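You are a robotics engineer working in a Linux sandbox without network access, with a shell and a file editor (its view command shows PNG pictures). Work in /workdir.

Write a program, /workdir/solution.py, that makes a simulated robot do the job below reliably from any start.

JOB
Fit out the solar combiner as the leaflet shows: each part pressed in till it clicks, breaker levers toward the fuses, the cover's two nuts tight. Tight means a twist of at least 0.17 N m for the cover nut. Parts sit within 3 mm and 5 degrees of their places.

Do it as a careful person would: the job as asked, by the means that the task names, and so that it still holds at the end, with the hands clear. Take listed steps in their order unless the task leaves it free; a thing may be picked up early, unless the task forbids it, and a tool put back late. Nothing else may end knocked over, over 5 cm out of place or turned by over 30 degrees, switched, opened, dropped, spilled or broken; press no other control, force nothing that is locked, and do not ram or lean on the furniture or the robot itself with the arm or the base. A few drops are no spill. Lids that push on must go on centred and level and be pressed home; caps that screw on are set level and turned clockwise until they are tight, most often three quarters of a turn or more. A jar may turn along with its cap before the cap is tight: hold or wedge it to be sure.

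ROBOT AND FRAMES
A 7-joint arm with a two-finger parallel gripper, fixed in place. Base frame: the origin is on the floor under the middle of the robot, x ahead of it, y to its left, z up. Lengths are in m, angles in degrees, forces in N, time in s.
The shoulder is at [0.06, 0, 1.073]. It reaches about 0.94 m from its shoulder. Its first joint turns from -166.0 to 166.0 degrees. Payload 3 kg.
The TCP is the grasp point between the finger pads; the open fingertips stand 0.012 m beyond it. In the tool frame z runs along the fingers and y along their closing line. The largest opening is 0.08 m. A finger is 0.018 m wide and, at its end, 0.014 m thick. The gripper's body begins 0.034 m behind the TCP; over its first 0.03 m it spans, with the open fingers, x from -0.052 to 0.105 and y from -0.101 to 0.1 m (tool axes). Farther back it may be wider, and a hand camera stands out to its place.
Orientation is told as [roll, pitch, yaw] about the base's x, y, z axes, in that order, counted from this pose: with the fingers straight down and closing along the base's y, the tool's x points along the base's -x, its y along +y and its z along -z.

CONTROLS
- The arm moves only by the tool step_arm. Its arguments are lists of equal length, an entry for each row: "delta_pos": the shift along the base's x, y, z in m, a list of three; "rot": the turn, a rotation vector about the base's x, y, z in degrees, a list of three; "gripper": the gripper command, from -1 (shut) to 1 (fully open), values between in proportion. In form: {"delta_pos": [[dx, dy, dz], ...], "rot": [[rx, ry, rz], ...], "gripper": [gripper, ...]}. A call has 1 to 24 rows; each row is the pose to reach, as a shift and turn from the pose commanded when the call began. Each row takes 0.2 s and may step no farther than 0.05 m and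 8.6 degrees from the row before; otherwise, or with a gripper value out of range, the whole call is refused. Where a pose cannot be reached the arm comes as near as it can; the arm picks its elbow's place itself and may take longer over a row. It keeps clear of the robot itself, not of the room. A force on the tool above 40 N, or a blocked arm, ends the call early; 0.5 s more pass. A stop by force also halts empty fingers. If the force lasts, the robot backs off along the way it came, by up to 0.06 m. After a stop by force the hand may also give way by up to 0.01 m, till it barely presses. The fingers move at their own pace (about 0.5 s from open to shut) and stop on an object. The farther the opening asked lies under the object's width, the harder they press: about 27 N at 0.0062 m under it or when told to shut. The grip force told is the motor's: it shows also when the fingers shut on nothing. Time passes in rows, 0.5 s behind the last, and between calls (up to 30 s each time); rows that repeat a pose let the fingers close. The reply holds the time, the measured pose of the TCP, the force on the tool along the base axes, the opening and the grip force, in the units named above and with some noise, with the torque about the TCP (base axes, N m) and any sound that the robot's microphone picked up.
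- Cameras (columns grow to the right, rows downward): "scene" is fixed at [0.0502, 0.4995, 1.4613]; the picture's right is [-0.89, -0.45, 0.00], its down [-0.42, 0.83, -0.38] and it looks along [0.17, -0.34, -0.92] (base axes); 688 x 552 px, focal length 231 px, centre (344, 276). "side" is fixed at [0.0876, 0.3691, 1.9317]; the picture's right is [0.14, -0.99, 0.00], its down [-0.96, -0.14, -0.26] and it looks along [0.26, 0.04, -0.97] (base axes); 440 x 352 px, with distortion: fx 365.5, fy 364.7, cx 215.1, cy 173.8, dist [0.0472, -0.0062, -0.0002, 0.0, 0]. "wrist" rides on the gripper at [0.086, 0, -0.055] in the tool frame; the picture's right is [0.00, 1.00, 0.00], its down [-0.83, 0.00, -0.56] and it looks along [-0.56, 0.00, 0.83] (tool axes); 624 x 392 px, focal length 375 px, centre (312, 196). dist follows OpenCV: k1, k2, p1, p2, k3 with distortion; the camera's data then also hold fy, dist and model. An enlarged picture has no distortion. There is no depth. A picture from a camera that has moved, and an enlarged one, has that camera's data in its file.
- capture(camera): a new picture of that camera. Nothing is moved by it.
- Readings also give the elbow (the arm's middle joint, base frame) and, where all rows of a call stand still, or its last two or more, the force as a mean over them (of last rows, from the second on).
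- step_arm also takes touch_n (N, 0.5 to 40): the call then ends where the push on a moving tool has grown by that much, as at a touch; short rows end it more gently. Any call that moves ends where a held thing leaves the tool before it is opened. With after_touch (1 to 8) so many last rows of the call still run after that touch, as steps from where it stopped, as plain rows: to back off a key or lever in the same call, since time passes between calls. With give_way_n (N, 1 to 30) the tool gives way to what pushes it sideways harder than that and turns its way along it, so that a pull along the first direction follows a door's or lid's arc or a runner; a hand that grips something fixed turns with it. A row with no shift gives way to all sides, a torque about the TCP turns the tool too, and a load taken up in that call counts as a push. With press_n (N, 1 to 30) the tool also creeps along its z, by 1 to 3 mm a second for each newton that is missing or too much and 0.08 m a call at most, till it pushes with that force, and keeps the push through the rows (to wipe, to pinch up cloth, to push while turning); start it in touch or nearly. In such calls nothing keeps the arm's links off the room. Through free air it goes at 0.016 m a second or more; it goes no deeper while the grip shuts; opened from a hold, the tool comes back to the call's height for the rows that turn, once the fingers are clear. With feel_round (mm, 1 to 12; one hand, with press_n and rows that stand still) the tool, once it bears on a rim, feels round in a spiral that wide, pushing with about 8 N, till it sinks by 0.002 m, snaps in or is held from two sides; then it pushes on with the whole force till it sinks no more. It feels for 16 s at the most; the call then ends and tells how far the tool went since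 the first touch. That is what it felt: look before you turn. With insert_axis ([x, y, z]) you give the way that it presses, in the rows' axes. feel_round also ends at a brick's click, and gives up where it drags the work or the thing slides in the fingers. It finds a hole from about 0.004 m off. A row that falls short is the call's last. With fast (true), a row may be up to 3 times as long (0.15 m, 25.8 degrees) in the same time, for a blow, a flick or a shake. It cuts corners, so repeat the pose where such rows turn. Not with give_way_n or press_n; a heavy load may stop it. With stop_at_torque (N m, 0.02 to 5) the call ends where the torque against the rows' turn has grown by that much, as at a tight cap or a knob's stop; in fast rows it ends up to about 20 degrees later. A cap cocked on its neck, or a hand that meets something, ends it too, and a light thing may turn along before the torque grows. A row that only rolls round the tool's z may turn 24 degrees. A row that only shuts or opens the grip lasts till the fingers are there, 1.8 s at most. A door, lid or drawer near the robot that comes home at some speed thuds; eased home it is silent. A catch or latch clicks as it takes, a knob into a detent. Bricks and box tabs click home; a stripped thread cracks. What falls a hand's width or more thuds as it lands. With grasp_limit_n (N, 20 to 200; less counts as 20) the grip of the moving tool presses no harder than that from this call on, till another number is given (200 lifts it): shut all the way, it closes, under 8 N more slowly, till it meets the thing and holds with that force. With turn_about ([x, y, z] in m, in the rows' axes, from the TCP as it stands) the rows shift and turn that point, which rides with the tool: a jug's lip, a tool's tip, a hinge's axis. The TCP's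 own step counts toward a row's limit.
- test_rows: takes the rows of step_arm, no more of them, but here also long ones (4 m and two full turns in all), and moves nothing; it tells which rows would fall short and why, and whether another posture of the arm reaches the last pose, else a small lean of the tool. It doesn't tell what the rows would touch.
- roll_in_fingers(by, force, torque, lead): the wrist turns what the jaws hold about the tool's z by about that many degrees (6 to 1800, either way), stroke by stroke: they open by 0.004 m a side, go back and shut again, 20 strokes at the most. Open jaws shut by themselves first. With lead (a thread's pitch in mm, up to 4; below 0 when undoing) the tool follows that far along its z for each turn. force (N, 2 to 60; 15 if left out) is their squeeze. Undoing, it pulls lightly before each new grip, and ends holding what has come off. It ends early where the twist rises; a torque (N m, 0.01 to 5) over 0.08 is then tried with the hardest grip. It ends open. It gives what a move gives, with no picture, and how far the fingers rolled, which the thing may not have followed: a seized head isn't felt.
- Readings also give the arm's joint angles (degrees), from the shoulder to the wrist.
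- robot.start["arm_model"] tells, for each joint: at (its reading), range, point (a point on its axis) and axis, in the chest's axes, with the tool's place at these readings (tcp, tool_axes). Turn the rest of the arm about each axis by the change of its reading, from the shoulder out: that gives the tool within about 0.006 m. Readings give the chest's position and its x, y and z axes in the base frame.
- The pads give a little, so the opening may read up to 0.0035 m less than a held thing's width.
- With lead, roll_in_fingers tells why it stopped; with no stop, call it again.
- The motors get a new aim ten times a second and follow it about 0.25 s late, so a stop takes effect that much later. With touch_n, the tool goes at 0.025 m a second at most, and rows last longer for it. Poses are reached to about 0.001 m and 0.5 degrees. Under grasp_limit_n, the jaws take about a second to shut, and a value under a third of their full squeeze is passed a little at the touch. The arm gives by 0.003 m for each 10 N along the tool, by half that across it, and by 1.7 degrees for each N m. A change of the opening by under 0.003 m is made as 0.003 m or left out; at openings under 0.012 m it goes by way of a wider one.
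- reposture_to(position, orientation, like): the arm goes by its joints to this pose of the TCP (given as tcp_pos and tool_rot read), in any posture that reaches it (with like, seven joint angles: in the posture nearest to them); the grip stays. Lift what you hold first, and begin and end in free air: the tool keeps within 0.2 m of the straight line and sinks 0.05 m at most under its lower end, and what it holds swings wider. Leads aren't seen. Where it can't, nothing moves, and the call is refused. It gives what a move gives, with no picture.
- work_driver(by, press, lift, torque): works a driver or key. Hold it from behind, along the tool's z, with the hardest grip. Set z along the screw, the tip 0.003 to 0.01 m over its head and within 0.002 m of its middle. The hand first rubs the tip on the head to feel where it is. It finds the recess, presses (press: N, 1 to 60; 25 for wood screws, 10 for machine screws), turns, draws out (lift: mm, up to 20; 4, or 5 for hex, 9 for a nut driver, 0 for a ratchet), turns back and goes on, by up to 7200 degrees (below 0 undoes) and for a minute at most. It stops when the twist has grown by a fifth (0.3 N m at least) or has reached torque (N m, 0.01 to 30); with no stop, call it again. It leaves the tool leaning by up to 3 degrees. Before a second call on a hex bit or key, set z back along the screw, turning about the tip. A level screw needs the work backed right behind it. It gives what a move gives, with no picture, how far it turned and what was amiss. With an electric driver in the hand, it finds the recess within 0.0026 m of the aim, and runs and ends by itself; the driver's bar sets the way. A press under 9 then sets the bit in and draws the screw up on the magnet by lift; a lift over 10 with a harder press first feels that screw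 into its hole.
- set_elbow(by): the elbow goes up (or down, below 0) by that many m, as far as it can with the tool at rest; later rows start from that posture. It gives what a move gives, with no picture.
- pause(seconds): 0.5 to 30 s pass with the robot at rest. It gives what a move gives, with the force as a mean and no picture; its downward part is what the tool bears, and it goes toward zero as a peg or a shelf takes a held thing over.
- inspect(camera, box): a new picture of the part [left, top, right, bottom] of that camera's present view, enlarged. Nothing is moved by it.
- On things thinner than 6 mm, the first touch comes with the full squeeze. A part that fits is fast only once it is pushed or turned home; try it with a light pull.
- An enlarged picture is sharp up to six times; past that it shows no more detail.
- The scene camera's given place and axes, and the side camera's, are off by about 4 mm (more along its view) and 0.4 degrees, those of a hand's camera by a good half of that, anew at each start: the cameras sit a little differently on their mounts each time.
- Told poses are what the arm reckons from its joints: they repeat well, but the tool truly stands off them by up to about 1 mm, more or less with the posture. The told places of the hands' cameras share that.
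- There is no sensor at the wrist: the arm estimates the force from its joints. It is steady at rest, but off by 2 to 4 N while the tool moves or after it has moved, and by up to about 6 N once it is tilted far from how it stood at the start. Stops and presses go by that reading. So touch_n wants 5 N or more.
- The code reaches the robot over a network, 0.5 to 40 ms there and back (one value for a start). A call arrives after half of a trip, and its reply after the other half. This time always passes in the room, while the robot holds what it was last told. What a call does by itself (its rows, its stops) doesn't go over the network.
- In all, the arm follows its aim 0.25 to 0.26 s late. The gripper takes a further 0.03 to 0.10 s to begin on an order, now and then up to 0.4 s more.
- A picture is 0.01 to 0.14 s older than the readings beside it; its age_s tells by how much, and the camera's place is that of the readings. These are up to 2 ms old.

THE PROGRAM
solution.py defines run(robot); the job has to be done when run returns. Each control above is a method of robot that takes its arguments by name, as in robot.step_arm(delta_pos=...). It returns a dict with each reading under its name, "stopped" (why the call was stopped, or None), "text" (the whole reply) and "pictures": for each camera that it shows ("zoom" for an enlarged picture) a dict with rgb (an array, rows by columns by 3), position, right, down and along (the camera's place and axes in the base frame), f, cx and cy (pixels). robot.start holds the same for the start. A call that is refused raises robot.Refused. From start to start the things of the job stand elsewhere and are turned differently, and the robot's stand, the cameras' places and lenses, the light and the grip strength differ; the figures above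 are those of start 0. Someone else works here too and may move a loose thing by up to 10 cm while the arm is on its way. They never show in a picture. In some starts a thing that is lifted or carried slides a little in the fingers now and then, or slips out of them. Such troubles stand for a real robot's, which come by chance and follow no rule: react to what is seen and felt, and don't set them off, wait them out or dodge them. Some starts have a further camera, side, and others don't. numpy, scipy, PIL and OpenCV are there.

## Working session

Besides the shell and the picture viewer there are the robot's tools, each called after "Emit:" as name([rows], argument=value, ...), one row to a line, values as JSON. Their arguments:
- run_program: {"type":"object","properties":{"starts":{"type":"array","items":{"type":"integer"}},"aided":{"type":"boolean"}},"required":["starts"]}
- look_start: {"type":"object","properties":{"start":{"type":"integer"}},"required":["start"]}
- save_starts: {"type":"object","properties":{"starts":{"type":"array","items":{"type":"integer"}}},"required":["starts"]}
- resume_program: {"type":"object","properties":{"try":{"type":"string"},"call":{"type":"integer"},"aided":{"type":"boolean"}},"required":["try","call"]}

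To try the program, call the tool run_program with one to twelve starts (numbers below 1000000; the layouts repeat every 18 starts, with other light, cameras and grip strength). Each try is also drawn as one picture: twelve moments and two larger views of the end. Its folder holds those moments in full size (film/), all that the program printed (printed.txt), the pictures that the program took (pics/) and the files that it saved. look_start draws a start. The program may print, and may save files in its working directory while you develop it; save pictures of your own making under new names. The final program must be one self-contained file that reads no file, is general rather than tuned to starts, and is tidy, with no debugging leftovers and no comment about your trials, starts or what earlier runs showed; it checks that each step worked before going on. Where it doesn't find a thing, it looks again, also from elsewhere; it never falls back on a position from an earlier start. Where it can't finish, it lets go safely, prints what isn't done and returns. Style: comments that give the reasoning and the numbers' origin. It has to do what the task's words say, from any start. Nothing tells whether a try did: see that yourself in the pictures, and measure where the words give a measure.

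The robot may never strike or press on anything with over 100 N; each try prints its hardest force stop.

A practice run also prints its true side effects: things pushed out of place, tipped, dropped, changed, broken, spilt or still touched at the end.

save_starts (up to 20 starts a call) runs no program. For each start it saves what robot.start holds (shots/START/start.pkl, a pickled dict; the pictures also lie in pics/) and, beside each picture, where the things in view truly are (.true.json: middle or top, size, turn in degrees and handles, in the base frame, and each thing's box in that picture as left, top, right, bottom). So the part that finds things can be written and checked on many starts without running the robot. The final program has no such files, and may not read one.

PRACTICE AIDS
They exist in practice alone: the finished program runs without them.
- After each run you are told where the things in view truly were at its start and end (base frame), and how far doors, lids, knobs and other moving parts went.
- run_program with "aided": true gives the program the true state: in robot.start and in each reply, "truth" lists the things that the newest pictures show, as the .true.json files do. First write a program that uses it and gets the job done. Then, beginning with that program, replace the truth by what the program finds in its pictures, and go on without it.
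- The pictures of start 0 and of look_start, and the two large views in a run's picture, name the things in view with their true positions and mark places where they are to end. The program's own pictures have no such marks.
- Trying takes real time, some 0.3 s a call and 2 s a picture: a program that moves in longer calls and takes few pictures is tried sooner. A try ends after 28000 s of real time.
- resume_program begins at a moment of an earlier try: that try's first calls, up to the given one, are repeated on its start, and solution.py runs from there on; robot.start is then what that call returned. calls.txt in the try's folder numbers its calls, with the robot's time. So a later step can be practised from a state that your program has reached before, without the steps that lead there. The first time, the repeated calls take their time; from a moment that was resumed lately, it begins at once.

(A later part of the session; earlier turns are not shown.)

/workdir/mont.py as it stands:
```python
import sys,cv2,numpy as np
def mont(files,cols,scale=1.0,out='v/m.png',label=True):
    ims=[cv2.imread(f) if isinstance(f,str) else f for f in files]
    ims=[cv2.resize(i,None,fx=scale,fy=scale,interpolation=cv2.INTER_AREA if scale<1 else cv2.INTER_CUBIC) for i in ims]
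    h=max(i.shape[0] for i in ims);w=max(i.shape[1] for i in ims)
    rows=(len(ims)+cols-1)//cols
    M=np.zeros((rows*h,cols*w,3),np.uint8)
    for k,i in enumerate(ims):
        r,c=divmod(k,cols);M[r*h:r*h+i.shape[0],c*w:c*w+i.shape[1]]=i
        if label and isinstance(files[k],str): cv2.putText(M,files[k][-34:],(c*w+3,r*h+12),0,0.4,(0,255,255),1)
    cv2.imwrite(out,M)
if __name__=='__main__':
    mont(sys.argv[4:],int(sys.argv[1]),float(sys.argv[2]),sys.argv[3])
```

View /workdir/v/m.png

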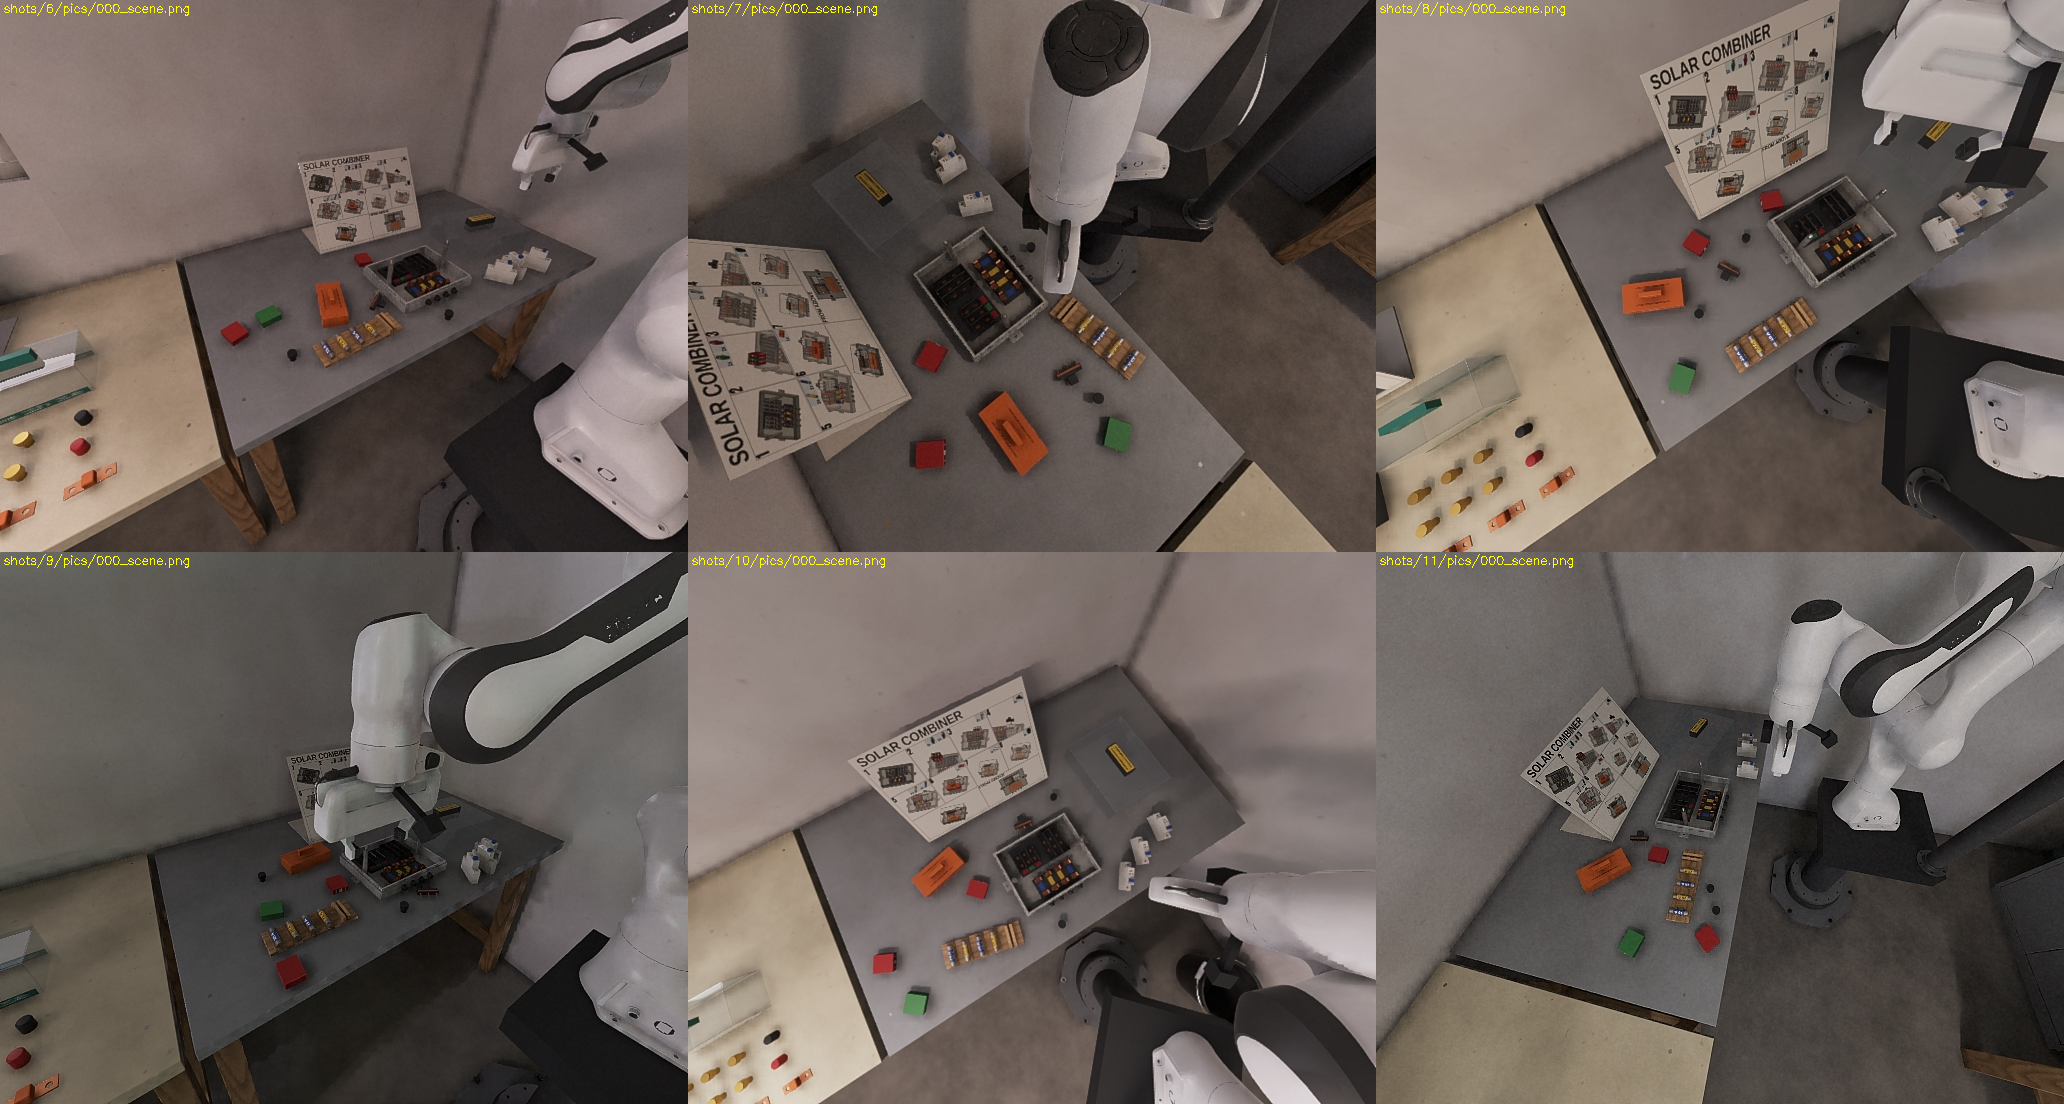

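View /workdir/v/m2.png

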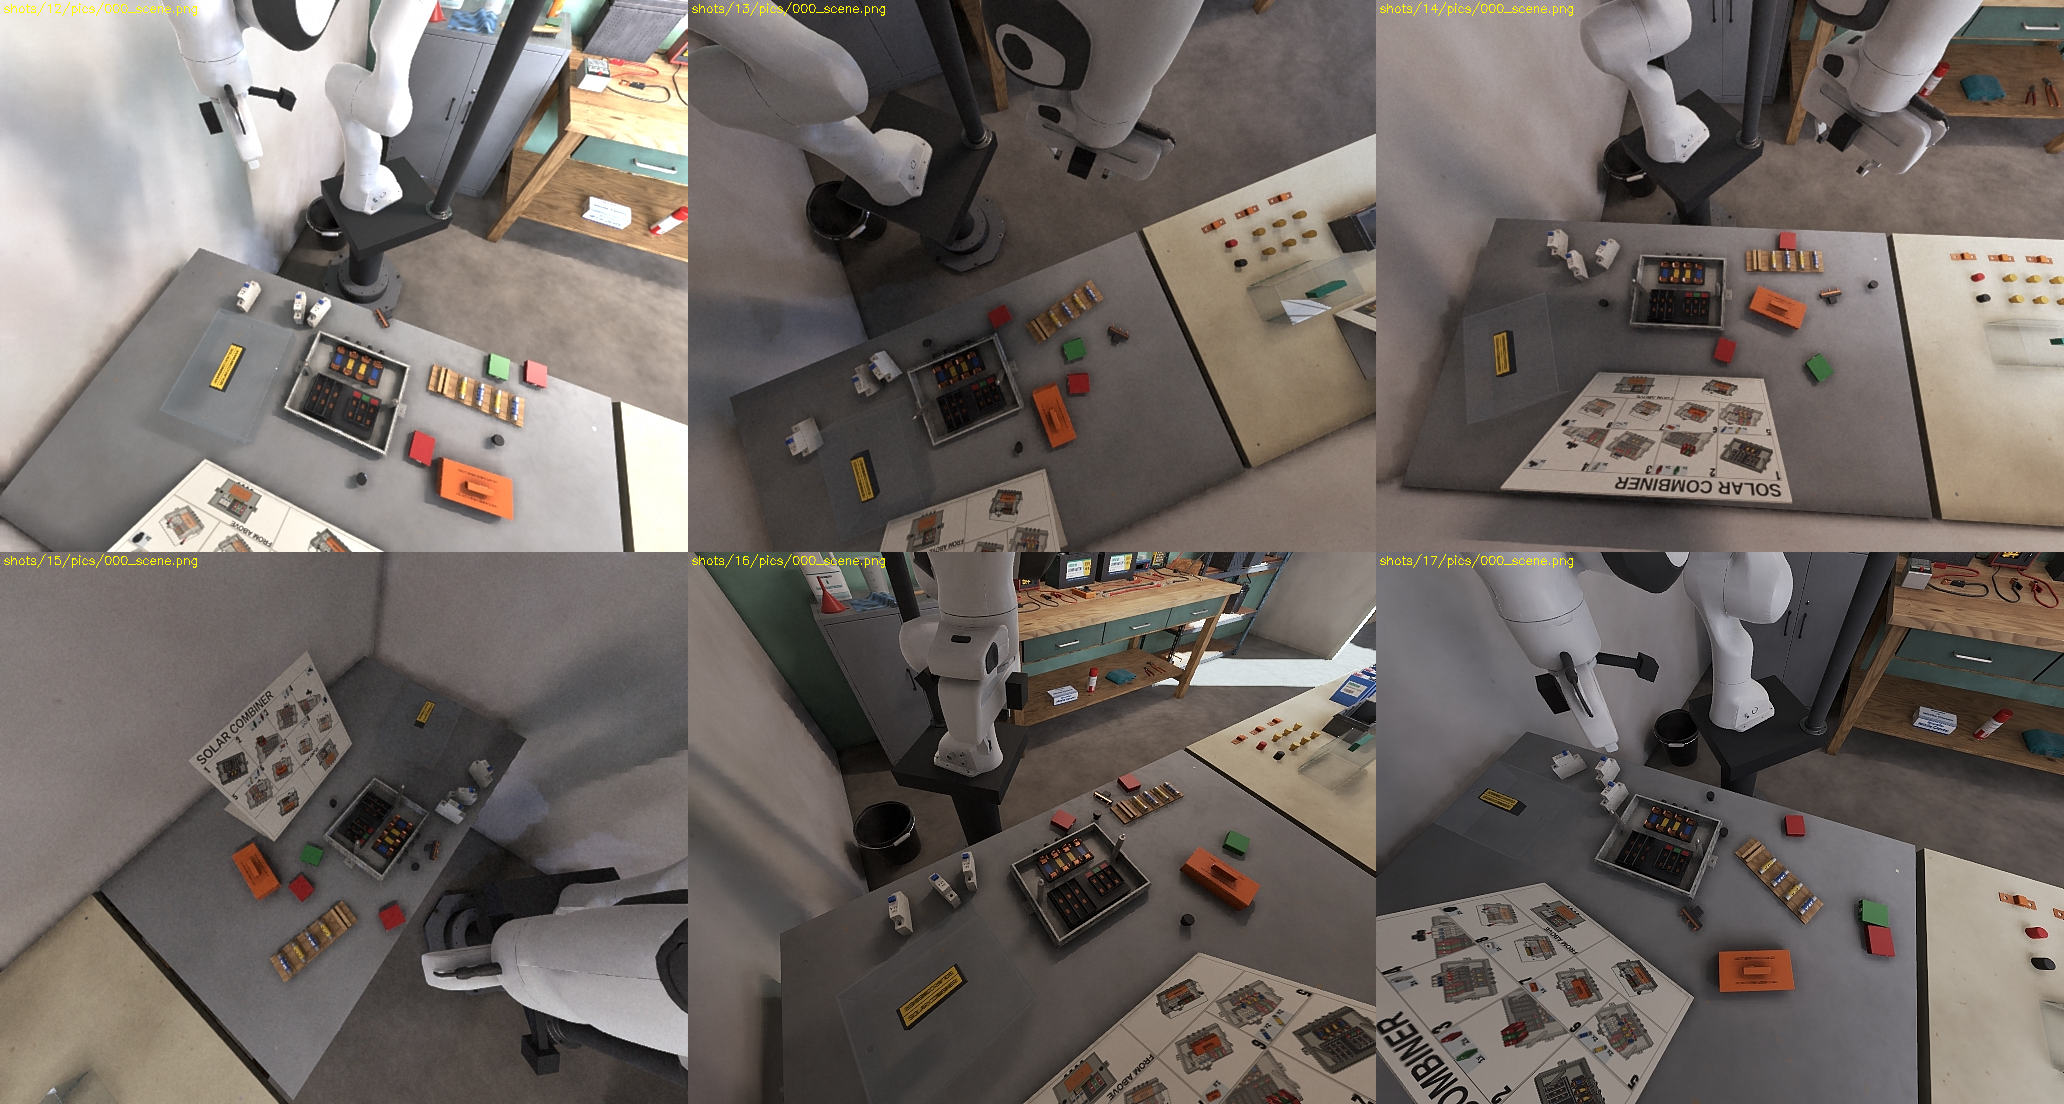

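```bash
cd /workdir; python3 - <<'E'
import json,glob
for s in range(18):
    T={}
    for f in glob.glob(f'shots/{s}/pics/*.true.json'):
        for t in json.load(open(f))['things']:
            T[(t['name'],tuple(t['centre']))]=t
    print('==',s,len(T))
    print(' ; '.join(f"{t['name'].replace('circuit ','').replace(' string','').replace(' surge','')} {t['centre'][0]:.2f},{t['centre'][1]:.2f} y{t['yaw']:.0f}"+(f" t{t['tilt']}" if t['tilt'] else '') for k,t in sorted(T.items()) if 'fuse' not in t['name'][-4:] or t['name'].startswith('blue')))
E
```

```text
== 0 15
blue fuse 0.07,0.58 y-35 t9 ; blue fuse 0.14,0.53 y-35 t9 ; breaker 0.51,0.24 y-34 ; breaker 0.56,0.15 y-44 ; breaker 0.65,0.09 y-37 ; clear cover 0.72,0.27 y-38 ; comb bar 0.54,0.56 y95 t90 ; cover nut 0.24,0.68 y-97 ; cover nut 0.60,0.50 y-116 ; fuse guard 0.32,0.74 y-67 ; green plug 0.47,0.64 y36 t90 ; red plug 0.04,0.75 y72 t90 ; red plug 0.18,0.64 y110 t90
== 1 15
blue fuse 0.05,0.64 y-47 t9 ; blue fuse 0.10,0.58 y-47 t9 ; breaker 0.47,0.22 y-70 ; breaker 0.49,0.12 y-20 ; breaker 0.57,0.10 y-57 ; clear cover 0.68,0.25 y-50 ; comb bar 0.51,0.53 y78 t90 ; cover nut 0.35,0.23 y127 ; cover nut 0.38,0.74 y136 ; fuse guard 0.14,0.80 y-147 ; green plug 0.39,0.65 y-79 t90 ; red plug 0.18,0.39 y-163 t90 ; red plug 0.24,0.59 y156 t90
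== 2 16
blue fuse 0.07,0.62 y-43 t9 ; blue fuse 0.13,0.56 y-43 t9 ; breaker 0.50,0.25 y-77 ; breaker 0.51,0.17 y-42 ; breaker 0.58,0.10 y-57 ; clear cover 0.78,0.25 y54 ; comb bar 0.21,0.41 y-147 t90 ; cover nut 0.14,0.45 y-150 ; cover nut 0.33,0.27 y-36 ; fuse board 0.13,0.56 y-43 ; fuse guard 0.22,0.69 y9 ; green plug 0.42,0.66 y-25 t90 ; red plug 0.33,0.60 y-54 t90 ; red plug 0.55,0.52 y-168 t90
== 3 16
blue fuse 0.05,0.64 y-32 t9 ; blue fuse 0.12,0.60 y-32 t9 ; breaker 0.45,0.20 y-52 ; breaker 0.49,0.18 y-46 ; breaker 0.57,0.08 y-38 ; clear cover 0.76,0.25 y-33 ; comb bar 0.33,0.33 y4 t90 ; cover nut 0.11,0.48 y-88 ; cover nut 0.50,0.53 y17 ; fuse board 0.12,0.59 y-32 ; fuse guard 0.26,0.63 y126 ; green plug 0.49,0.63 y1 t90 ; red plug 0.20,0.43 y-110 t90 ; red plug 0.38,0.61 y114 t90
== 4 15
blue fuse 0.59,0.38 y-91 t9 ; blue fuse 0.59,0.46 y-91 t9 ; breaker 0.58,-0.29 y-118 ; breaker 0.59,-0.18 y-92 ; breaker 0.60,-0.11 y-74 ; clear cover 0.84,-0.27 y179 ; comb bar 0.51,0.22 y95 t90 ; cover nut 0.53,0.34 y-7 ; cover nut 0.66,0.43 y24 ; fuse guard 0.85,0.41 y-170 ; green plug 0.62,0.54 y-173 t90 ; red plug 0.55,0.06 y-140 t90 ; red plug 0.88,0.27 y-140 t90
== 5 16
blue fuse 0.49,0.30 y-99 t9 ; blue fuse 0.50,0.38 y-99 t9 ; breaker 0.41,-0.34 y-85 ; breaker 0.46,-0.20 y-62 ; breaker 0.51,-0.28 y-73 ; clear cover 0.70,-0.37 y85 ; comb bar 0.39,0.20 y-66 t90 ; cover nut 0.60,0.44 y-123 ; cover nut 0.62,0.23 y28 ; fuse board 0.49,0.29 y-99 ; fuse guard 0.74,0.37 y20 ; green plug 0.71,0.26 y-37 t90 ; red plug 0.66,0.17 y-80 t90 ; red plug 0.73,0.06 y60 t90
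== 6 15
blue fuse 0.45,0.31 y-89 t9 ; blue fuse 0.45,0.23 y-89 t9 ; breaker 0.42,-0.41 y-67 ; breaker 0.43,-0.26 y-54 ; breaker 0.44,-0.32 y-101 ; clear cover 0.63,-0.38 y-101 ; comb bar 0.53,0.12 y-56 t94 ; cover nut 0.39,-0.01 y-142 ; cover nut 0.47,0.39 y-19 ; fuse guard 0.58,0.23 y161 ; green plug 0.62,0.40 y97 t90 ; red plug 0.61,0.48 y-163 t90 ; red plug 0.72,0.04 y168 t90
== 7 16
blue fuse 0.01,0.56 y-35 t9 ; blue fuse 0.08,0.51 y-35 t9 ; breaker 0.40,0.22 y-69 ; breaker 0.48,0.12 y-44 ; breaker 0.52,0.06 y-22 ; clear cover 0.63,0.23 y-39 ; comb bar 0.14,0.60 y-148 t90 ; cover nut 0.08,0.64 y-176 ; cover nut 0.25,0.32 y-30 ; fuse board 0.09,0.51 y-35 ; fuse guard 0.24,0.72 y-45 ; green plug 0.04,0.70 y-102 t90 ; red plug 0.40,0.78 y11 t90 ; red plug 0.44,0.59 y72 t90
== 8 16
blue fuse 0.01,0.59 y-44 t9 ; blue fuse 0.07,0.54 y-44 t9 ; breaker 0.40,0.17 y-57 ; breaker 0.48,0.12 y-41 ; breaker 0.52,0.06 y-49 ; clear cover 0.64,0.24 y-31 ; comb bar 0.19,0.67 y-106 t90 ; cover nut 0.08,0.71 y-36 ; cover nut 0.28,0.64 y-5 ; fuse guard 0.09,0.82 y111 ; green plug -0.07,0.71 y-5 t90 ; leaflet 0.53,0.69 y-46 ; red plug 0.24,0.76 y71 t90 ; red plug 0.41,0.59 y-64 t90
== 9 16
blue fuse 0.53,0.43 y-93 t9 ; blue fuse 0.53,0.51 y-93 t9 ; breaker 0.45,-0.05 y-121 ; breaker 0.46,-0.12 y-98 ; breaker 0.48,-0.17 y-83 ; clear cover 0.67,-0.19 y-96 ; comb bar 0.47,0.10 y60 t90 ; cover nut 0.45,0.20 y40 ; cover nut 0.75,0.46 y137 ; fuse board 0.53,0.42 y-93 ; fuse guard 0.77,0.32 y93 ; green plug 0.62,0.48 y-108 t90 ; red plug 0.44,0.52 y177 t90 ; red plug 0.62,0.30 y-8 t90
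== 10 15
blue fuse 0.16,0.66 y-58 t9 ; blue fuse 0.20,0.59 y-58 t9 ; breaker 0.48,0.24 y-83 ; breaker 0.56,0.21 y-67 ; breaker 0.65,0.17 y-57 ; clear cover 0.80,0.33 y46 ; comb bar 0.56,0.57 y128 t90 ; cover nut 0.31,0.39 y119 ; cover nut 0.66,0.50 y-105 ; fuse guard 0.36,0.76 y148 ; green plug 0.02,0.72 y-82 t90 ; red plug 0.09,0.83 y110 t90 ; red plug 0.34,0.65 y-91 t90
== 11 16
blue fuse 0.55,0.48 y-87 t9 ; blue fuse 0.55,0.40 y-87 t9 ; breaker 0.45,-0.07 y-90 ; breaker 0.47,-0.19 y-89 ; breaker 0.48,-0.23 y-83 ; clear cover 0.68,-0.21 y77 ; comb bar 0.75,0.28 y11 t90 ; cover nut 0.45,0.46 y170 ; cover nut 0.48,0.40 y-77 ; fuse board 0.55,0.40 y-87 ; fuse guard 0.80,0.41 y-133 ; green plug 0.64,0.58 y-102 t90 ; red plug 0.46,0.53 y139 t90 ; red plug 0.67,0.33 y-179 t90
== 12 15
blue fuse 0.02,0.77 y-45 t9 ; blue fuse 0.08,0.71 y-45 t9 ; breaker 0.35,0.37 y-57 ; breaker 0.40,0.34 y-27 ; breaker 0.52,0.25 y-46 ; clear cover 0.59,0.44 y49 ; comb bar 0.19,0.45 y-87 t90 ; cover nut 0.10,0.81 y141 ; cover nut 0.41,0.75 y131 ; fuse guard 0.20,0.85 y141 ; green plug -0.01,0.68 y-135 t90 ; red plug -0.08,0.73 y-135 t90 ; red plug 0.26,0.75 y-136 t90
== 13 16
blue fuse 0.14,0.65 y-33 t9 ; blue fuse 0.21,0.61 y-33 t9 ; breaker 0.53,0.22 y-26 ; breaker 0.57,0.19 y-41 ; breaker 0.76,0.11 y-40 ; clear cover 0.74,0.31 y-138 ; comb bar 0.22,0.76 y87 t90 ; cover nut 0.43,0.29 y82 ; cover nut 0.58,0.62 y-173 ; fuse board 0.21,0.60 y-33 ; fuse guard 0.47,0.67 y-136 ; green plug 0.30,0.66 y131 t90 ; red plug 0.29,0.44 y143 t90 ; red plug 0.37,0.71 y117 t90
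== 14 16
blue fuse 0.01,0.62 y-43 t9 ; blue fuse 0.07,0.57 y-43 t9 ; breaker 0.44,0.21 y-63 ; breaker 0.52,0.18 y-19 ; breaker 0.53,0.09 y-36 ; clear cover 0.76,0.29 y-113 ; comb bar 0.06,0.72 y148 t90 ; cover nut -0.05,0.78 y-131 ; cover nut 0.53,0.32 y-80 ; fuse board 0.08,0.56 y-43 ; fuse guard 0.19,0.65 y-66 ; green plug 0.22,0.82 y80 t90 ; red plug 0.03,0.53 y83 t90 ; red plug 0.37,0.63 y29 t90
== 15 16
blue fuse 0.03,0.78 y-59 t9 ; blue fuse 0.07,0.71 y-59 t9 ; breaker 0.37,0.29 y-44 ; breaker 0.41,0.24 y-11 ; breaker 0.49,0.16 y-75 ; clear cover 0.70,0.30 y145 ; comb bar 0.27,0.36 y153 t90 ; cover nut 0.23,0.42 y-139 ; cover nut 0.45,0.62 y-46 ; fuse board 0.08,0.71 y-59 ; fuse guard 0.27,0.85 y-151 ; green plug 0.29,0.70 y-117 t90 ; red plug 0.10,0.51 y108 t90 ; red plug 0.21,0.73 y-143 t90
== 16 15
blue fuse 0.60,-0.07 y-137 t9 ; blue fuse 0.66,-0.01 y-137 t9 ; breaker 0.09,-0.53 y-143 ; breaker 0.16,-0.47 y-117 ; breaker 0.19,-0.41 y-153 ; clear cover 0.24,-0.65 y-127 ; comb bar 0.47,-0.08 y153 t90 ; cover nut 0.46,-0.16 y116 ; cover nut 0.67,-0.40 y-177 ; fuse guard 0.74,-0.28 y148 ; green plug 0.80,-0.16 y-113 t90 ; red plug 0.37,-0.20 y160 t90 ; red plug 0.54,-0.01 y-52 t90
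== 17 16
blue fuse 0.19,0.64 y-73 t9 ; blue fuse 0.21,0.57 y-73 t9 ; breaker 0.49,0.10 y-42 ; breaker 0.50,0.19 y-51 ; breaker 0.59,0.03 y-79 ; clear cover 0.73,0.14 y133 ; comb bar 0.42,0.56 y-72 t90 ; cover nut 0.26,0.29 y-84 ; cover nut 0.28,0.41 y123 ; fuse guard 0.35,0.70 y156 ; green plug 0.07,0.72 y139 t90 ; leaflet 0.67,0.57 y-57 ; red plug 0.09,0.77 y58 t90 ; red plug 0.10,0.46 y63 t90
```

```bash
cd /workdir; cat > solution.py <<'E'
import numpy as np, cv2
def run(robot):
    print(robot.start.get('truth'))
    print([a for a in dir(robot) if not a.startswith('_')])
    r=robot.inspect(camera='scene',box=[262,0,462,222])
    print(r['text'], {k:(v if k!='rgb' else v.shape) for k,v in r['pictures']['zoom'].items()})
    for b in ([262,50,372,140],[340,10,450,110],[285,120,395,210],[360,90,470,190]):
        r=robot.inspect(camera='scene',box=b)
        print(r['text'], {k:(v if k!='rgb' else v.shape) for k,v in r['pictures']['zoom'].items()})
    r=robot.inspect(camera='scene',box=[385,170,525,290])
E
```

```text
(no output)
```

Emit:
run_program(starts=[8], aided=true)

```text
start 8: the program ran to its end; ended at 0 s after 6 calls; force stops 0; side effects: none; picture: runs/002_start8/film.png
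truly, at the start (base frame, m): clear cover middle [0.644, 0.236, 0.787], turned -31.0 degrees; blue string fuse middle [0.008, 0.592, 0.755], turned -44.0 degrees; yellow string fuse middle [0.037, 0.564, 0.755], turned -44.0 degrees; yellow string fuse middle [0.094, 0.508, 0.755], turned -44.0 degrees; blue string fuse middle [0.065, 0.536, 0.755], turned -44.0 degrees; fuse guard middle [0.092, 0.821, 0.766], turned 111.0 degrees; red surge plug middle [0.245, 0.759, 0.749], turned 71.0 degrees; circuit breaker middle [0.402, 0.173, 0.777], turned -57.0 degrees; green surge plug middle [-0.069, 0.709, 0.749], turned -5.0 degrees; circuit breaker middle [0.485, 0.122, 0.777], turned -41.0 degrees; red surge plug middle [0.406, 0.595, 0.749], turned -64.0 degrees; circuit breaker middle [0.524, 0.059, 0.777], turned -49.0 degrees; comb bar middle [0.192, 0.665, 0.746], turned -106.0 degrees; cover nut middle [0.285, 0.639, 0.752], turned -5.0 degrees; cover nut middle [0.076, 0.707, 0.752], turned -36.0 degrees; leaflet middle [0.528, 0.686, 0.873], turned -46.0 degrees
truly, at the end (base frame, m): clear cover middle [0.644, 0.236, 0.787], turned -31.0 degrees; blue string fuse middle [0.008, 0.592, 0.755], turned -44.0 degrees; yellow string fuse middle [0.037, 0.564, 0.755], turned -44.0 degrees; yellow string fuse middle [0.094, 0.508, 0.755], turned -44.0 degrees; blue string fuse middle [0.065, 0.536, 0.755], turned -44.0 degrees; fuse guard middle [0.092, 0.821, 0.766], turned 111.0 degrees; red surge plug middle [0.245, 0.759, 0.749], turned 71.0 degrees; circuit breaker middle [0.402, 0.173, 0.777], turned -57.0 degrees; green surge plug middle [-0.069, 0.709, 0.749], turned -5.0 degrees; circuit breaker middle [0.485, 0.122, 0.777], turned -41.0 degrees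; red surge plug middle [0.406, 0.595, 0.749], turned -64.0 degrees; circuit breaker middle [0.524, 0.059, 0.777], turned -49.0 degrees; comb bar middle [0.192, 0.665, 0.746], turned -106.0 degrees; cover nut middle [0.285, 0.639, 0.752], turned -5.0 degrees; cover nut middle [0.076, 0.707, 0.752], turned -36.0 degrees; leaflet middle [0.528, 0.686, 0.873], turned -46.0 degrees
0.485, 0.122, 0.777], 'size': [0.018, 0.078, 0.074], 'yaw': -41.0, 'tilt': 0, 'foot_top_z': [0.74, 0.814]}, {'name': 'red surge plug', 'centre': [0.406, 0.595, 0.749], 'size': [0.018, 0.045, 0.054], 'yaw': -64.0, 'tilt': 90, 'foot_top_z': [0.74, 0.758]}, {'name': 'circuit breaker', 'centre': [0.524, 0.059, 0.777], 'size': [0.018, 0.078, 0.074], 'yaw': -49.0, 'tilt': 0, 'foot_top_z': [0.74, 0.814]}, {'name': 'comb bar', 'centre': [0.192, 0.665, 0.746], 'size': [0.058, 0.012, 0.043], 'yaw': -106.0, 'tilt': 90, 'foot_top_z': [0.74, 0.752]}, {'name': 'cover nut', 'centre': [0.285, 0.639, 0.752], 'size': [0.022, 0.022, 0.024], 'yaw': -5.0, 'tilt': 0, 'foot_top_z': [0.74, 0.764]}, {'name': 'cover nut', 'centre': [0.076, 0.707, 0.752], 'size': [0.022, 0.022, 0.024], 'yaw': -36.0, 'tilt': 0, 'foot_top_z': [0.74, 0.764]}, {'name': 'leaflet', 'centre': [0.528, 0.686, 0.873], 'size': [0.42, 0.193, 0.265], 'yaw': -46.0, 'tilt': 0, 'foot_top_z': [0.74, 1.005]}]
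['Refused', 'start']
2.49 times; it has an f, cx and cy of its own {'position': array([0.0503, 0.65  , 1.3013]), 'right': array([ 0.2264, -0.974 ,  0.    ]), 'down': array([-0.9453, -0.2197, -0.2411]), 'along': array([ 0.2348,  0.0546, -0.9705]), 'f': 573.3, 'cx': 299.2, 'cy': 686.3, 'age_s': 0.045, 'rgb': (552, 688, 3)}
6.13 times; it has an f, cx and cy of its own {'position': array([0.0503, 0.65  , 1.3013]), 'right': array([ 0.2264, -0.974 ,  0.    ]), 'down': array([-0.9453, -0.2197, -0.2411]), 'along': array([ 0.2348,  0.0546, -0.9705]), 'f': 1414.1, 'cx': 509.6, 'cy': 1386.1, 'age_s': 0.039, 'rgb': (552, 688, 3)}
5.52 times; it has an f, cx and cy of its own {'position': array([0.0503, 0.65  , 1.3013]), 'right': array([ 0.2264, -0.974 ,  0.    ]), 'down': array([-0.9453, -0.2197, -0.2411]), 'along': array([ 0.2348,  0.0546, -0.9705]), 'f': 1272.7, 'cx': 62.5, 'cy': 1468.3, 'age_s': 0.022, 'rgb': (552, 688, 3)}
6.13 times; it has an f, cx and cy of its own {'position': array([0.0503, 0.65  , 1.3013]), 'right': array([ 0.2264, -0.974 ,  0.    ]), 'down': array([-0.9453, -0.2197, -0.2411]), 'along': array([ 0.2348,  0.0546, -0.9705]), 'f': 1414.1, 'cx': 368.5, 'cy': 956.8, 'age_s': 0.039, 'rgb': (552, 688, 3)}
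5.52 times; it has an f, cx and cy of its own {'position': array([0.0503, 0.65  , 1.3013]), 'right': array([ 0.2264, -0.974 ,  0.    ]), 'down': array([-0.9453, -0.2197, -0.2411]), 'along': array([ 0.2348,  0.0546, -0.9705]), 'f': 1272.7, 'cx': -47.9, 'cy': 1026.7, 'age_s': 0.022, 'rgb': (552, 688, 3)}
```

```bash
cd /workdir; ls -R runs/002_start8 | head -50; cat runs/002_start8/calls.txt; python3 mont.py 2 1.3 v/m.png runs/002_start8/pics/00[2-5]_zoom.png
```

```text
runs/002_start8:
calls.txt
film
film.png
pics
printed.txt
solution.py

runs/002_start8/film:
00_0s.png
01_0s.png
02_0s.png
03_0s.png
04_0s.png
05_0s.png
06_0s.png
07_0s.png
08_0s.png
09_0s.png
10_0s.png
11_0s.png

runs/002_start8/pics:
000_scene.json
000_scene.png
000_side.json
000_side.png
000_wrist.json
000_wrist.png
001_zoom.json
001_zoom.png
002_zoom.json
002_zoom.png
003_zoom.json
003_zoom.png
004_zoom.json
004_zoom.png
005_zoom.json
005_zoom.png
006_zoom.json
006_zoom.png
1 0.0 s inspect
2 0.1 s inspect
3 0.1 s inspect
4 0.2 s inspect
5 0.2 s inspect
6 0.3 s inspect
```

View /workdir/v/m.png

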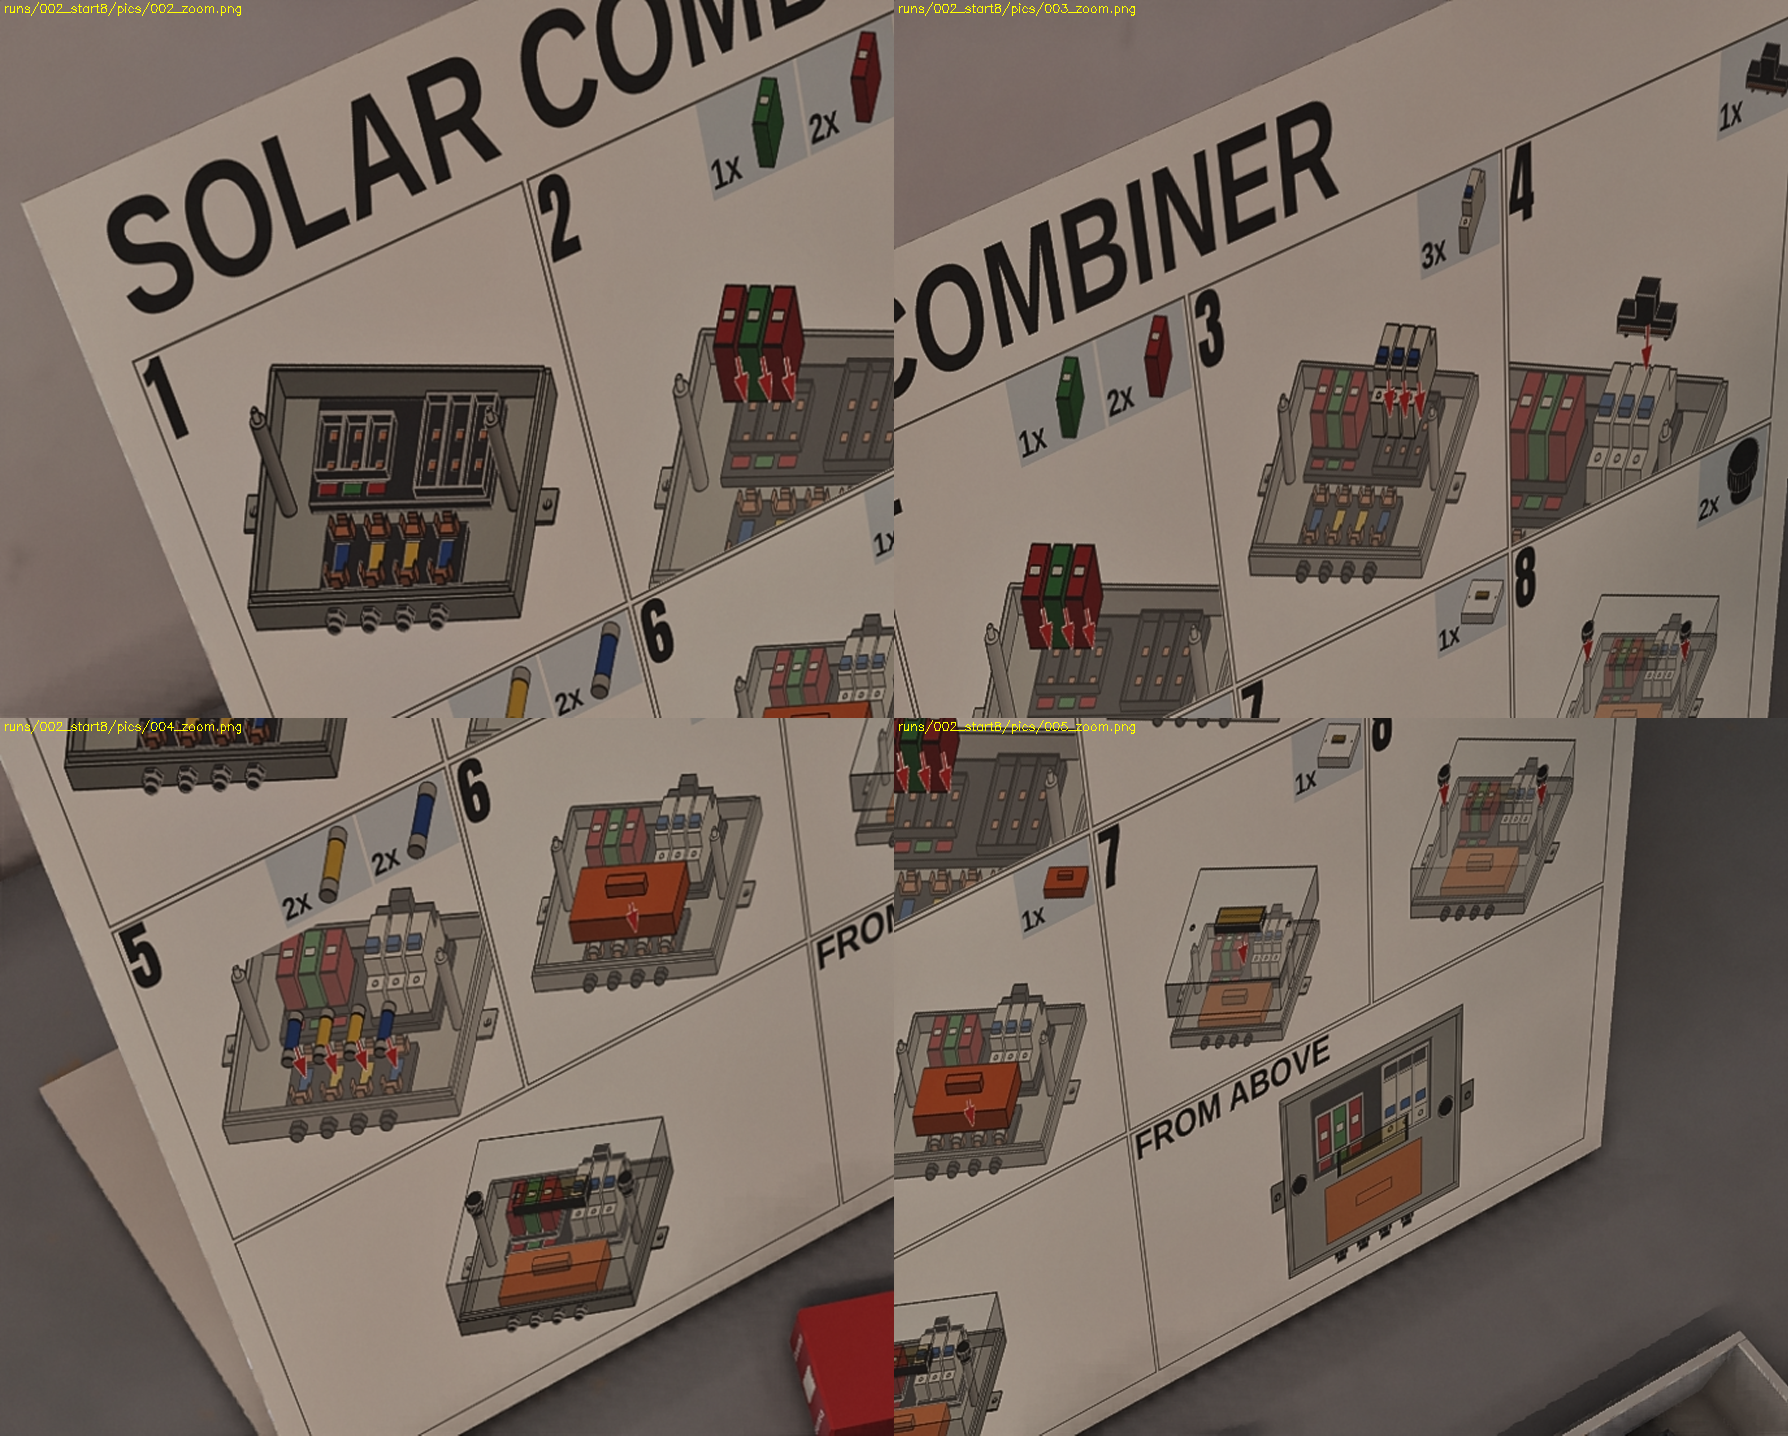

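View /workdir/runs/002_start8/pics/006_zoom.png

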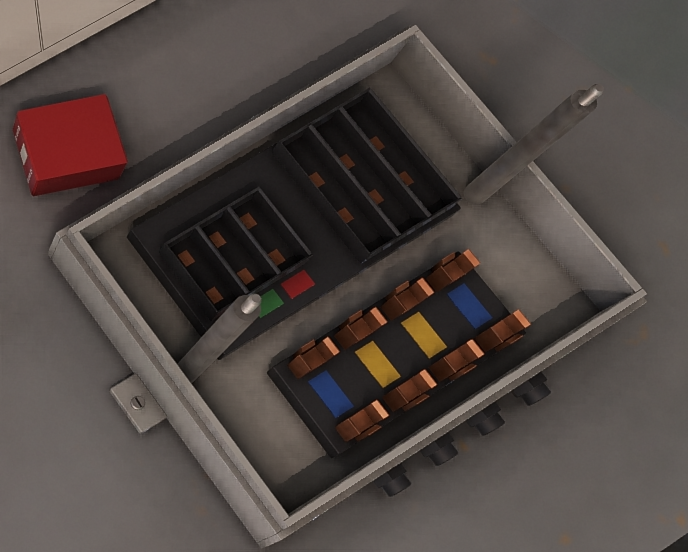

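Emit:
look_start(start=2)

```text
t: 0.0
tcp_pos: [0.0733, 0.4642, 1.0837]
tool_rot: [0.0, 0.0, 0.0]
ft_force: [0.0, 0.0, 0.0]
moment: [0.0, 0.0, 0.0]
width: 0.0801
grip_force: 0.1
joint angles: [66.1, -15.9, 21.0, 132.9, 6.4, 62.1, 83.3]
elbow: [0.028, 0.0009, 1.3981]
chest position: [0.0001, 0.0001, 1.073]
chest axes: [[1.0, 0.0, 0.0], [0.0, 1.0, 0.0], [0.0, 0.0, 1.0]]
pictures: runs/003_start2/pics/000_scene.png, runs/003_start2/pics/000_wrist.png, runs/003_start2/pics/000_side.png
```

```bash
cd /workdir; ls runs/003_start2/pics; python3 mont.py 2 1.3 v/m.png runs/003_start2/pics/000_scene.png runs/003_start2/pics/000_wrist.png; cat shots/2/pics/000_wrist.true.json | head -c 1500
```

```text
000_scene.json
000_scene.png
000_side.json
000_side.png
000_wrist.json
000_wrist.png
{"time_s": 0.0, "things": [{"name": "clear cover", "centre": [0.776, 0.247, 0.787], "size": [0.248, 0.202, 0.095], "yaw": 54.0, "tilt": 0, "foot_top_z": [0.74, 0.834], "box": [162, 364, 249, 392]}, {"name": "blue string fuse", "centre": [0.067, 0.618, 0.755], "size": [0.014, 0.051, 0.014], "yaw": -43.0, "tilt": 9, "foot_top_z": [0.747, 0.763], "box": [453, 17, 496, 66]}, {"name": "yellow string fuse", "centre": [0.097, 0.591, 0.755], "size": [0.014, 0.051, 0.014], "yaw": -43.0, "tilt": 9, "foot_top_z": [0.747, 0.763], "box": [419, 50, 461, 95]}, {"name": "yellow string fuse", "centre": [0.155, 0.536, 0.755], "size": [0.014, 0.051, 0.014], "yaw": -43.0, "tilt": 9, "foot_top_z": [0.747, 0.763], "box": [360, 108, 400, 147]}, {"name": "blue string fuse", "centre": [0.126, 0.564, 0.755], "size": [0.014, 0.051, 0.014], "yaw": -43.0, "tilt": 9, "foot_top_z": [0.747, 0.763], "box": [389, 80, 430, 122]}, {"name": "fuse guard", "centre": [0.223, 0.688, 0.766], "size": [0.138, 0.066, 0.052], "yaw": 9.0,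 "tilt": 0, "foot_top_z": [0.74, 0.792], "box": [466, 118, 549, 237]}, {"name": "red surge plug", "centre": [0.332, 0.605, 0.749], "size": [0.018, 0.045, 0.054], "yaw": -54.0, "tilt": 90, "foot_top_z": [0.74, 0.758], "box": [391, 223, 443, 268]}, {"name": "circuit breaker", "centre": [0.497, 0.25, 0.777], "size": [0.018, 0.078, 0.074], "yaw": -77.0, "tilt": 0, "foot_top_z": [0.74, 0.814], "box": [166, 303, 198, 364]}, {"name": "green surge plug", "centre": [0.417, 0.661, 0.749], "size": [
```

View /workdir/v/m.png

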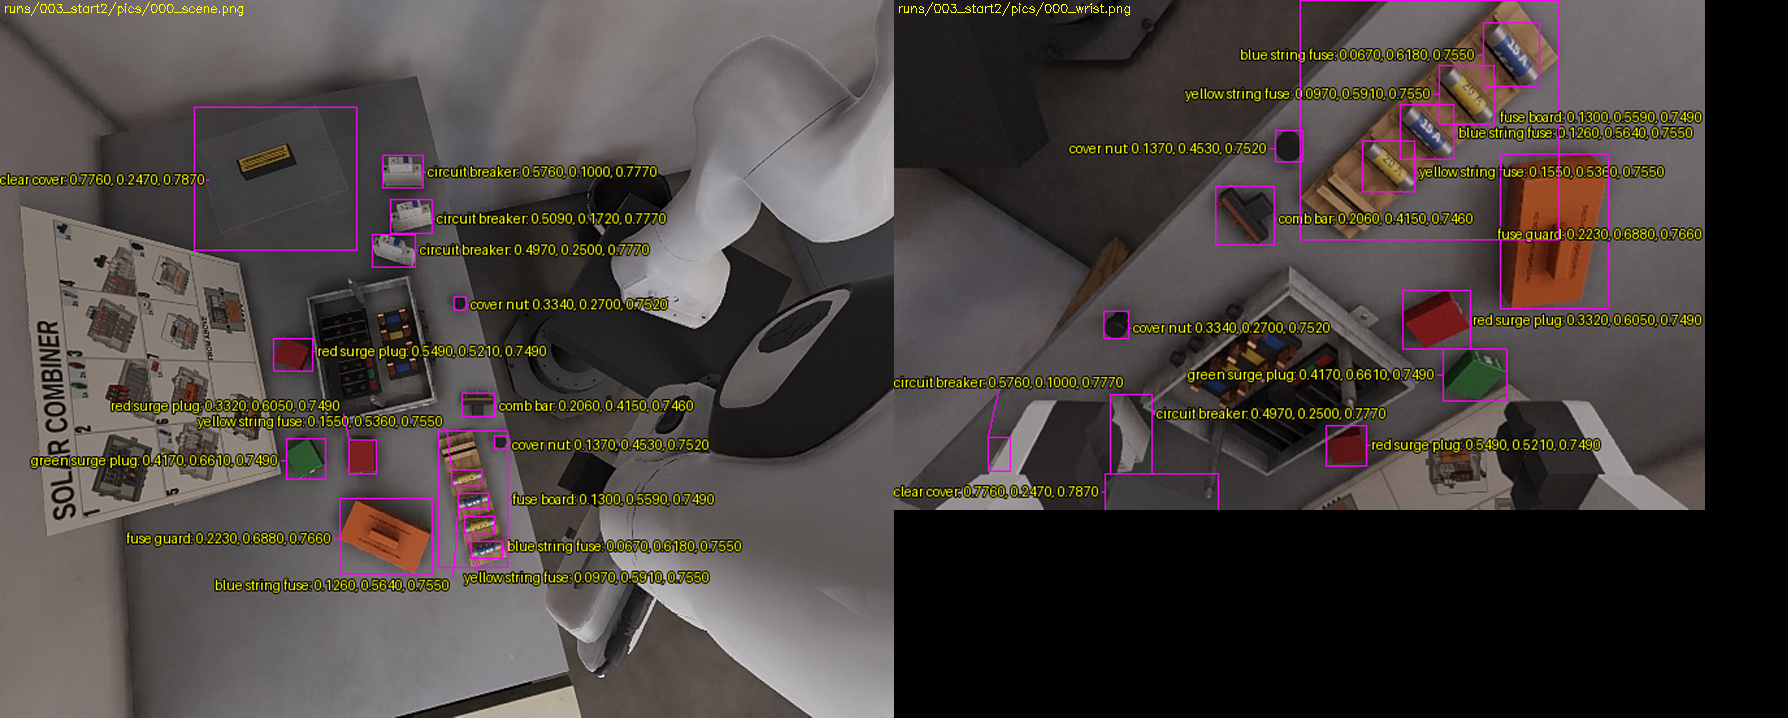

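```bash
cd /workdir; mkdir -p src; cat > src/x_base.py <<'E'
import numpy as np, cv2, pickle, time
from scipy.spatial.transform import Rotation as Rot
R0=np.diag([-1.,1,-1])
def rz(a): return Rot.from_euler('z',a,degrees=True).as_matrix()
def ry(a): return Rot.from_euler('y',a,degrees=True).as_matrix()
def rx(a): return Rot.from_euler('x',a,degrees=True).as_matrix()
def tool(yaw,pitch=0,roll=0): return rz(yaw)@ry(pitch)@rx(roll)@R0
class X:
    def __init__(s,robot):
        s.r=robot; s.g=1.0; s.take(robot.start); s.log=[]
    def take(s,r):
        s.last=r
        if 'tcp_pos' in r:
            s.p=np.array(r['tcp_pos']); s.R=Rot.from_euler('xyz',r['tool_rot'],degrees=True).as_matrix()@R0
        return r
    def go(s,p=None,R=None,g=None,v=0.04,w=8.0,hold=1,**k):
        p=s.p if p is None else np.array(p,float); R=s.R if R is None else R
        if g is not None: s.g=g
        d=p-s.p; rv=Rot.from_matrix(R@s.R.T).as_rotvec(degrees=True)
        n=max(1,int(np.ceil(max(np.linalg.norm(d)/v,np.linalg.norm(rv)/w))))
        if n>22:
            s.go(s.p+d/2,Rot.from_rotvec(rv/2,degrees=True).as_matrix()@s.R,v=v,w=w,hold=0,**k); return s.go(p,R,v=v,w=w,hold=hold,**k)
        f=np.r_[np.arange(1,n+1)/n,np.ones(hold)]
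        r=s.take(s.r.step_arm(delta_pos=np.outer(f,d).tolist(),rot=np.outer(f,rv).tolist(),gripper=[s.g]*len(f),**k))
        e=Rot.from_matrix(R@s.R.T).as_rotvec(degrees=True)
        print('go',np.round(p,4),'err',np.round((s.p-p)*1000,1),np.round(e,1),'F',r['ft_force'],'w',r['width'],r['grip_force'],r['stopped'],r['joint angles'],list(r.get('pictures',{})))
        return r
    def pic(s,cam='wrist',box=None,tag=''):
        r=s.r.capture(camera=cam) if box is None else s.r.inspect(camera=cam,box=[float(b) for b in box])
        p=list(r['pictures'].values())[0]; p=dict(p); p.update(tcp=s.p.copy(),R=s.R.copy(),tag=tag,cam=cam,truth=r.get('truth'))
        s.log.append(p); return p
    def save(s): pickle.dump(s.log,open('log.pkl','wb'))
def proj(c,P):
    d=np.asarray(P,float)-c['position']; z=d@c['along']
    return np.stack([c['cx']+c['f']*(d@c['right'])/z,c['cy']+c['f']*(d@c['down'])/z],-1)
def zoom_at(x,cam,P,half,tag=''):
    c=x.r.start['pictures'][cam] if cam!='wrist' else None
    if c is None:
        R=x.R; c=dict(position=x.p+R@[0.086,0,-0.055],right=R@[0,1,0],down=R@[-.8267,0,-.5627],along=R@[-.5627,0,.8267],f=374.6,cx=312,cy=196)
    u=proj(c,P); z=(np.array(P)-c['position'])@c['along']; h=half/z*c['f']
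    a=624/392 if cam=='wrist' else 688/552
    return x.pic(cam,[u[0]-h*a,u[1]-h,u[0]+h*a,u[1]+h],tag)
def view(x,P,yaw,dist,pitch=0):
    R=tool(yaw,pitch); cam=np.array(P)-dist*(R@[-.5627,0,.8267]); x.go(cam-R@[0.086,0,-0.055],R,hold=2)
E
cat > src/e1.py <<'E'
def run(robot):
    x=X(robot)
    c=robot.start['pictures']['scene']
    P=np.array([0.40,0.45,1.05])
    # gripper seen from the side: tool y along the line of sight
    for yaw in (0,90):
        x.go([0.3,0.45,1.1],tool(yaw))
    los=np.array([0.3,0.42,1.08])-c['position']; los/=np.linalg.norm(los)
    r=x.go([0.36,0.42,1.20],tool(50,0,-35),hold=2); print(r['text'])
    zoom_at(x,'scene',x.p+x.R@[0,0,-0.06],0.13)
    x.go([0.36,0.42,1.20],tool(0,0,0),hold=2)
    zoom_at(x,'scene',x.p+x.R@[0,0,-0.06],0.13)
    x.go([0.36,0.42,1.25],tool(50,0,35),hold=2)
    zoom_at(x,'scene',x.p+x.R@[0,0,-0.06],0.13)
    x.go([0.36,0.42,1.25],tool(140,0,-35),hold=2)
    zoom_at(x,'scene',x.p+x.R@[0,0,-0.06],0.13)
    x.go([0.36,0.42,1.25],tool(140,35,0),hold=2)
    zoom_at(x,'scene',x.p+x.R@[0,0,-0.06],0.13)
    x.go([0.36,0.42,1.25],tool(140,-35,0),hold=2)
    zoom_at(x,'scene',x.p+x.R@[0,0,-0.06],0.13)
    x.save()
E
cat src/x_base.py src/e1.py > solution.py
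```

```text
(no output)
```

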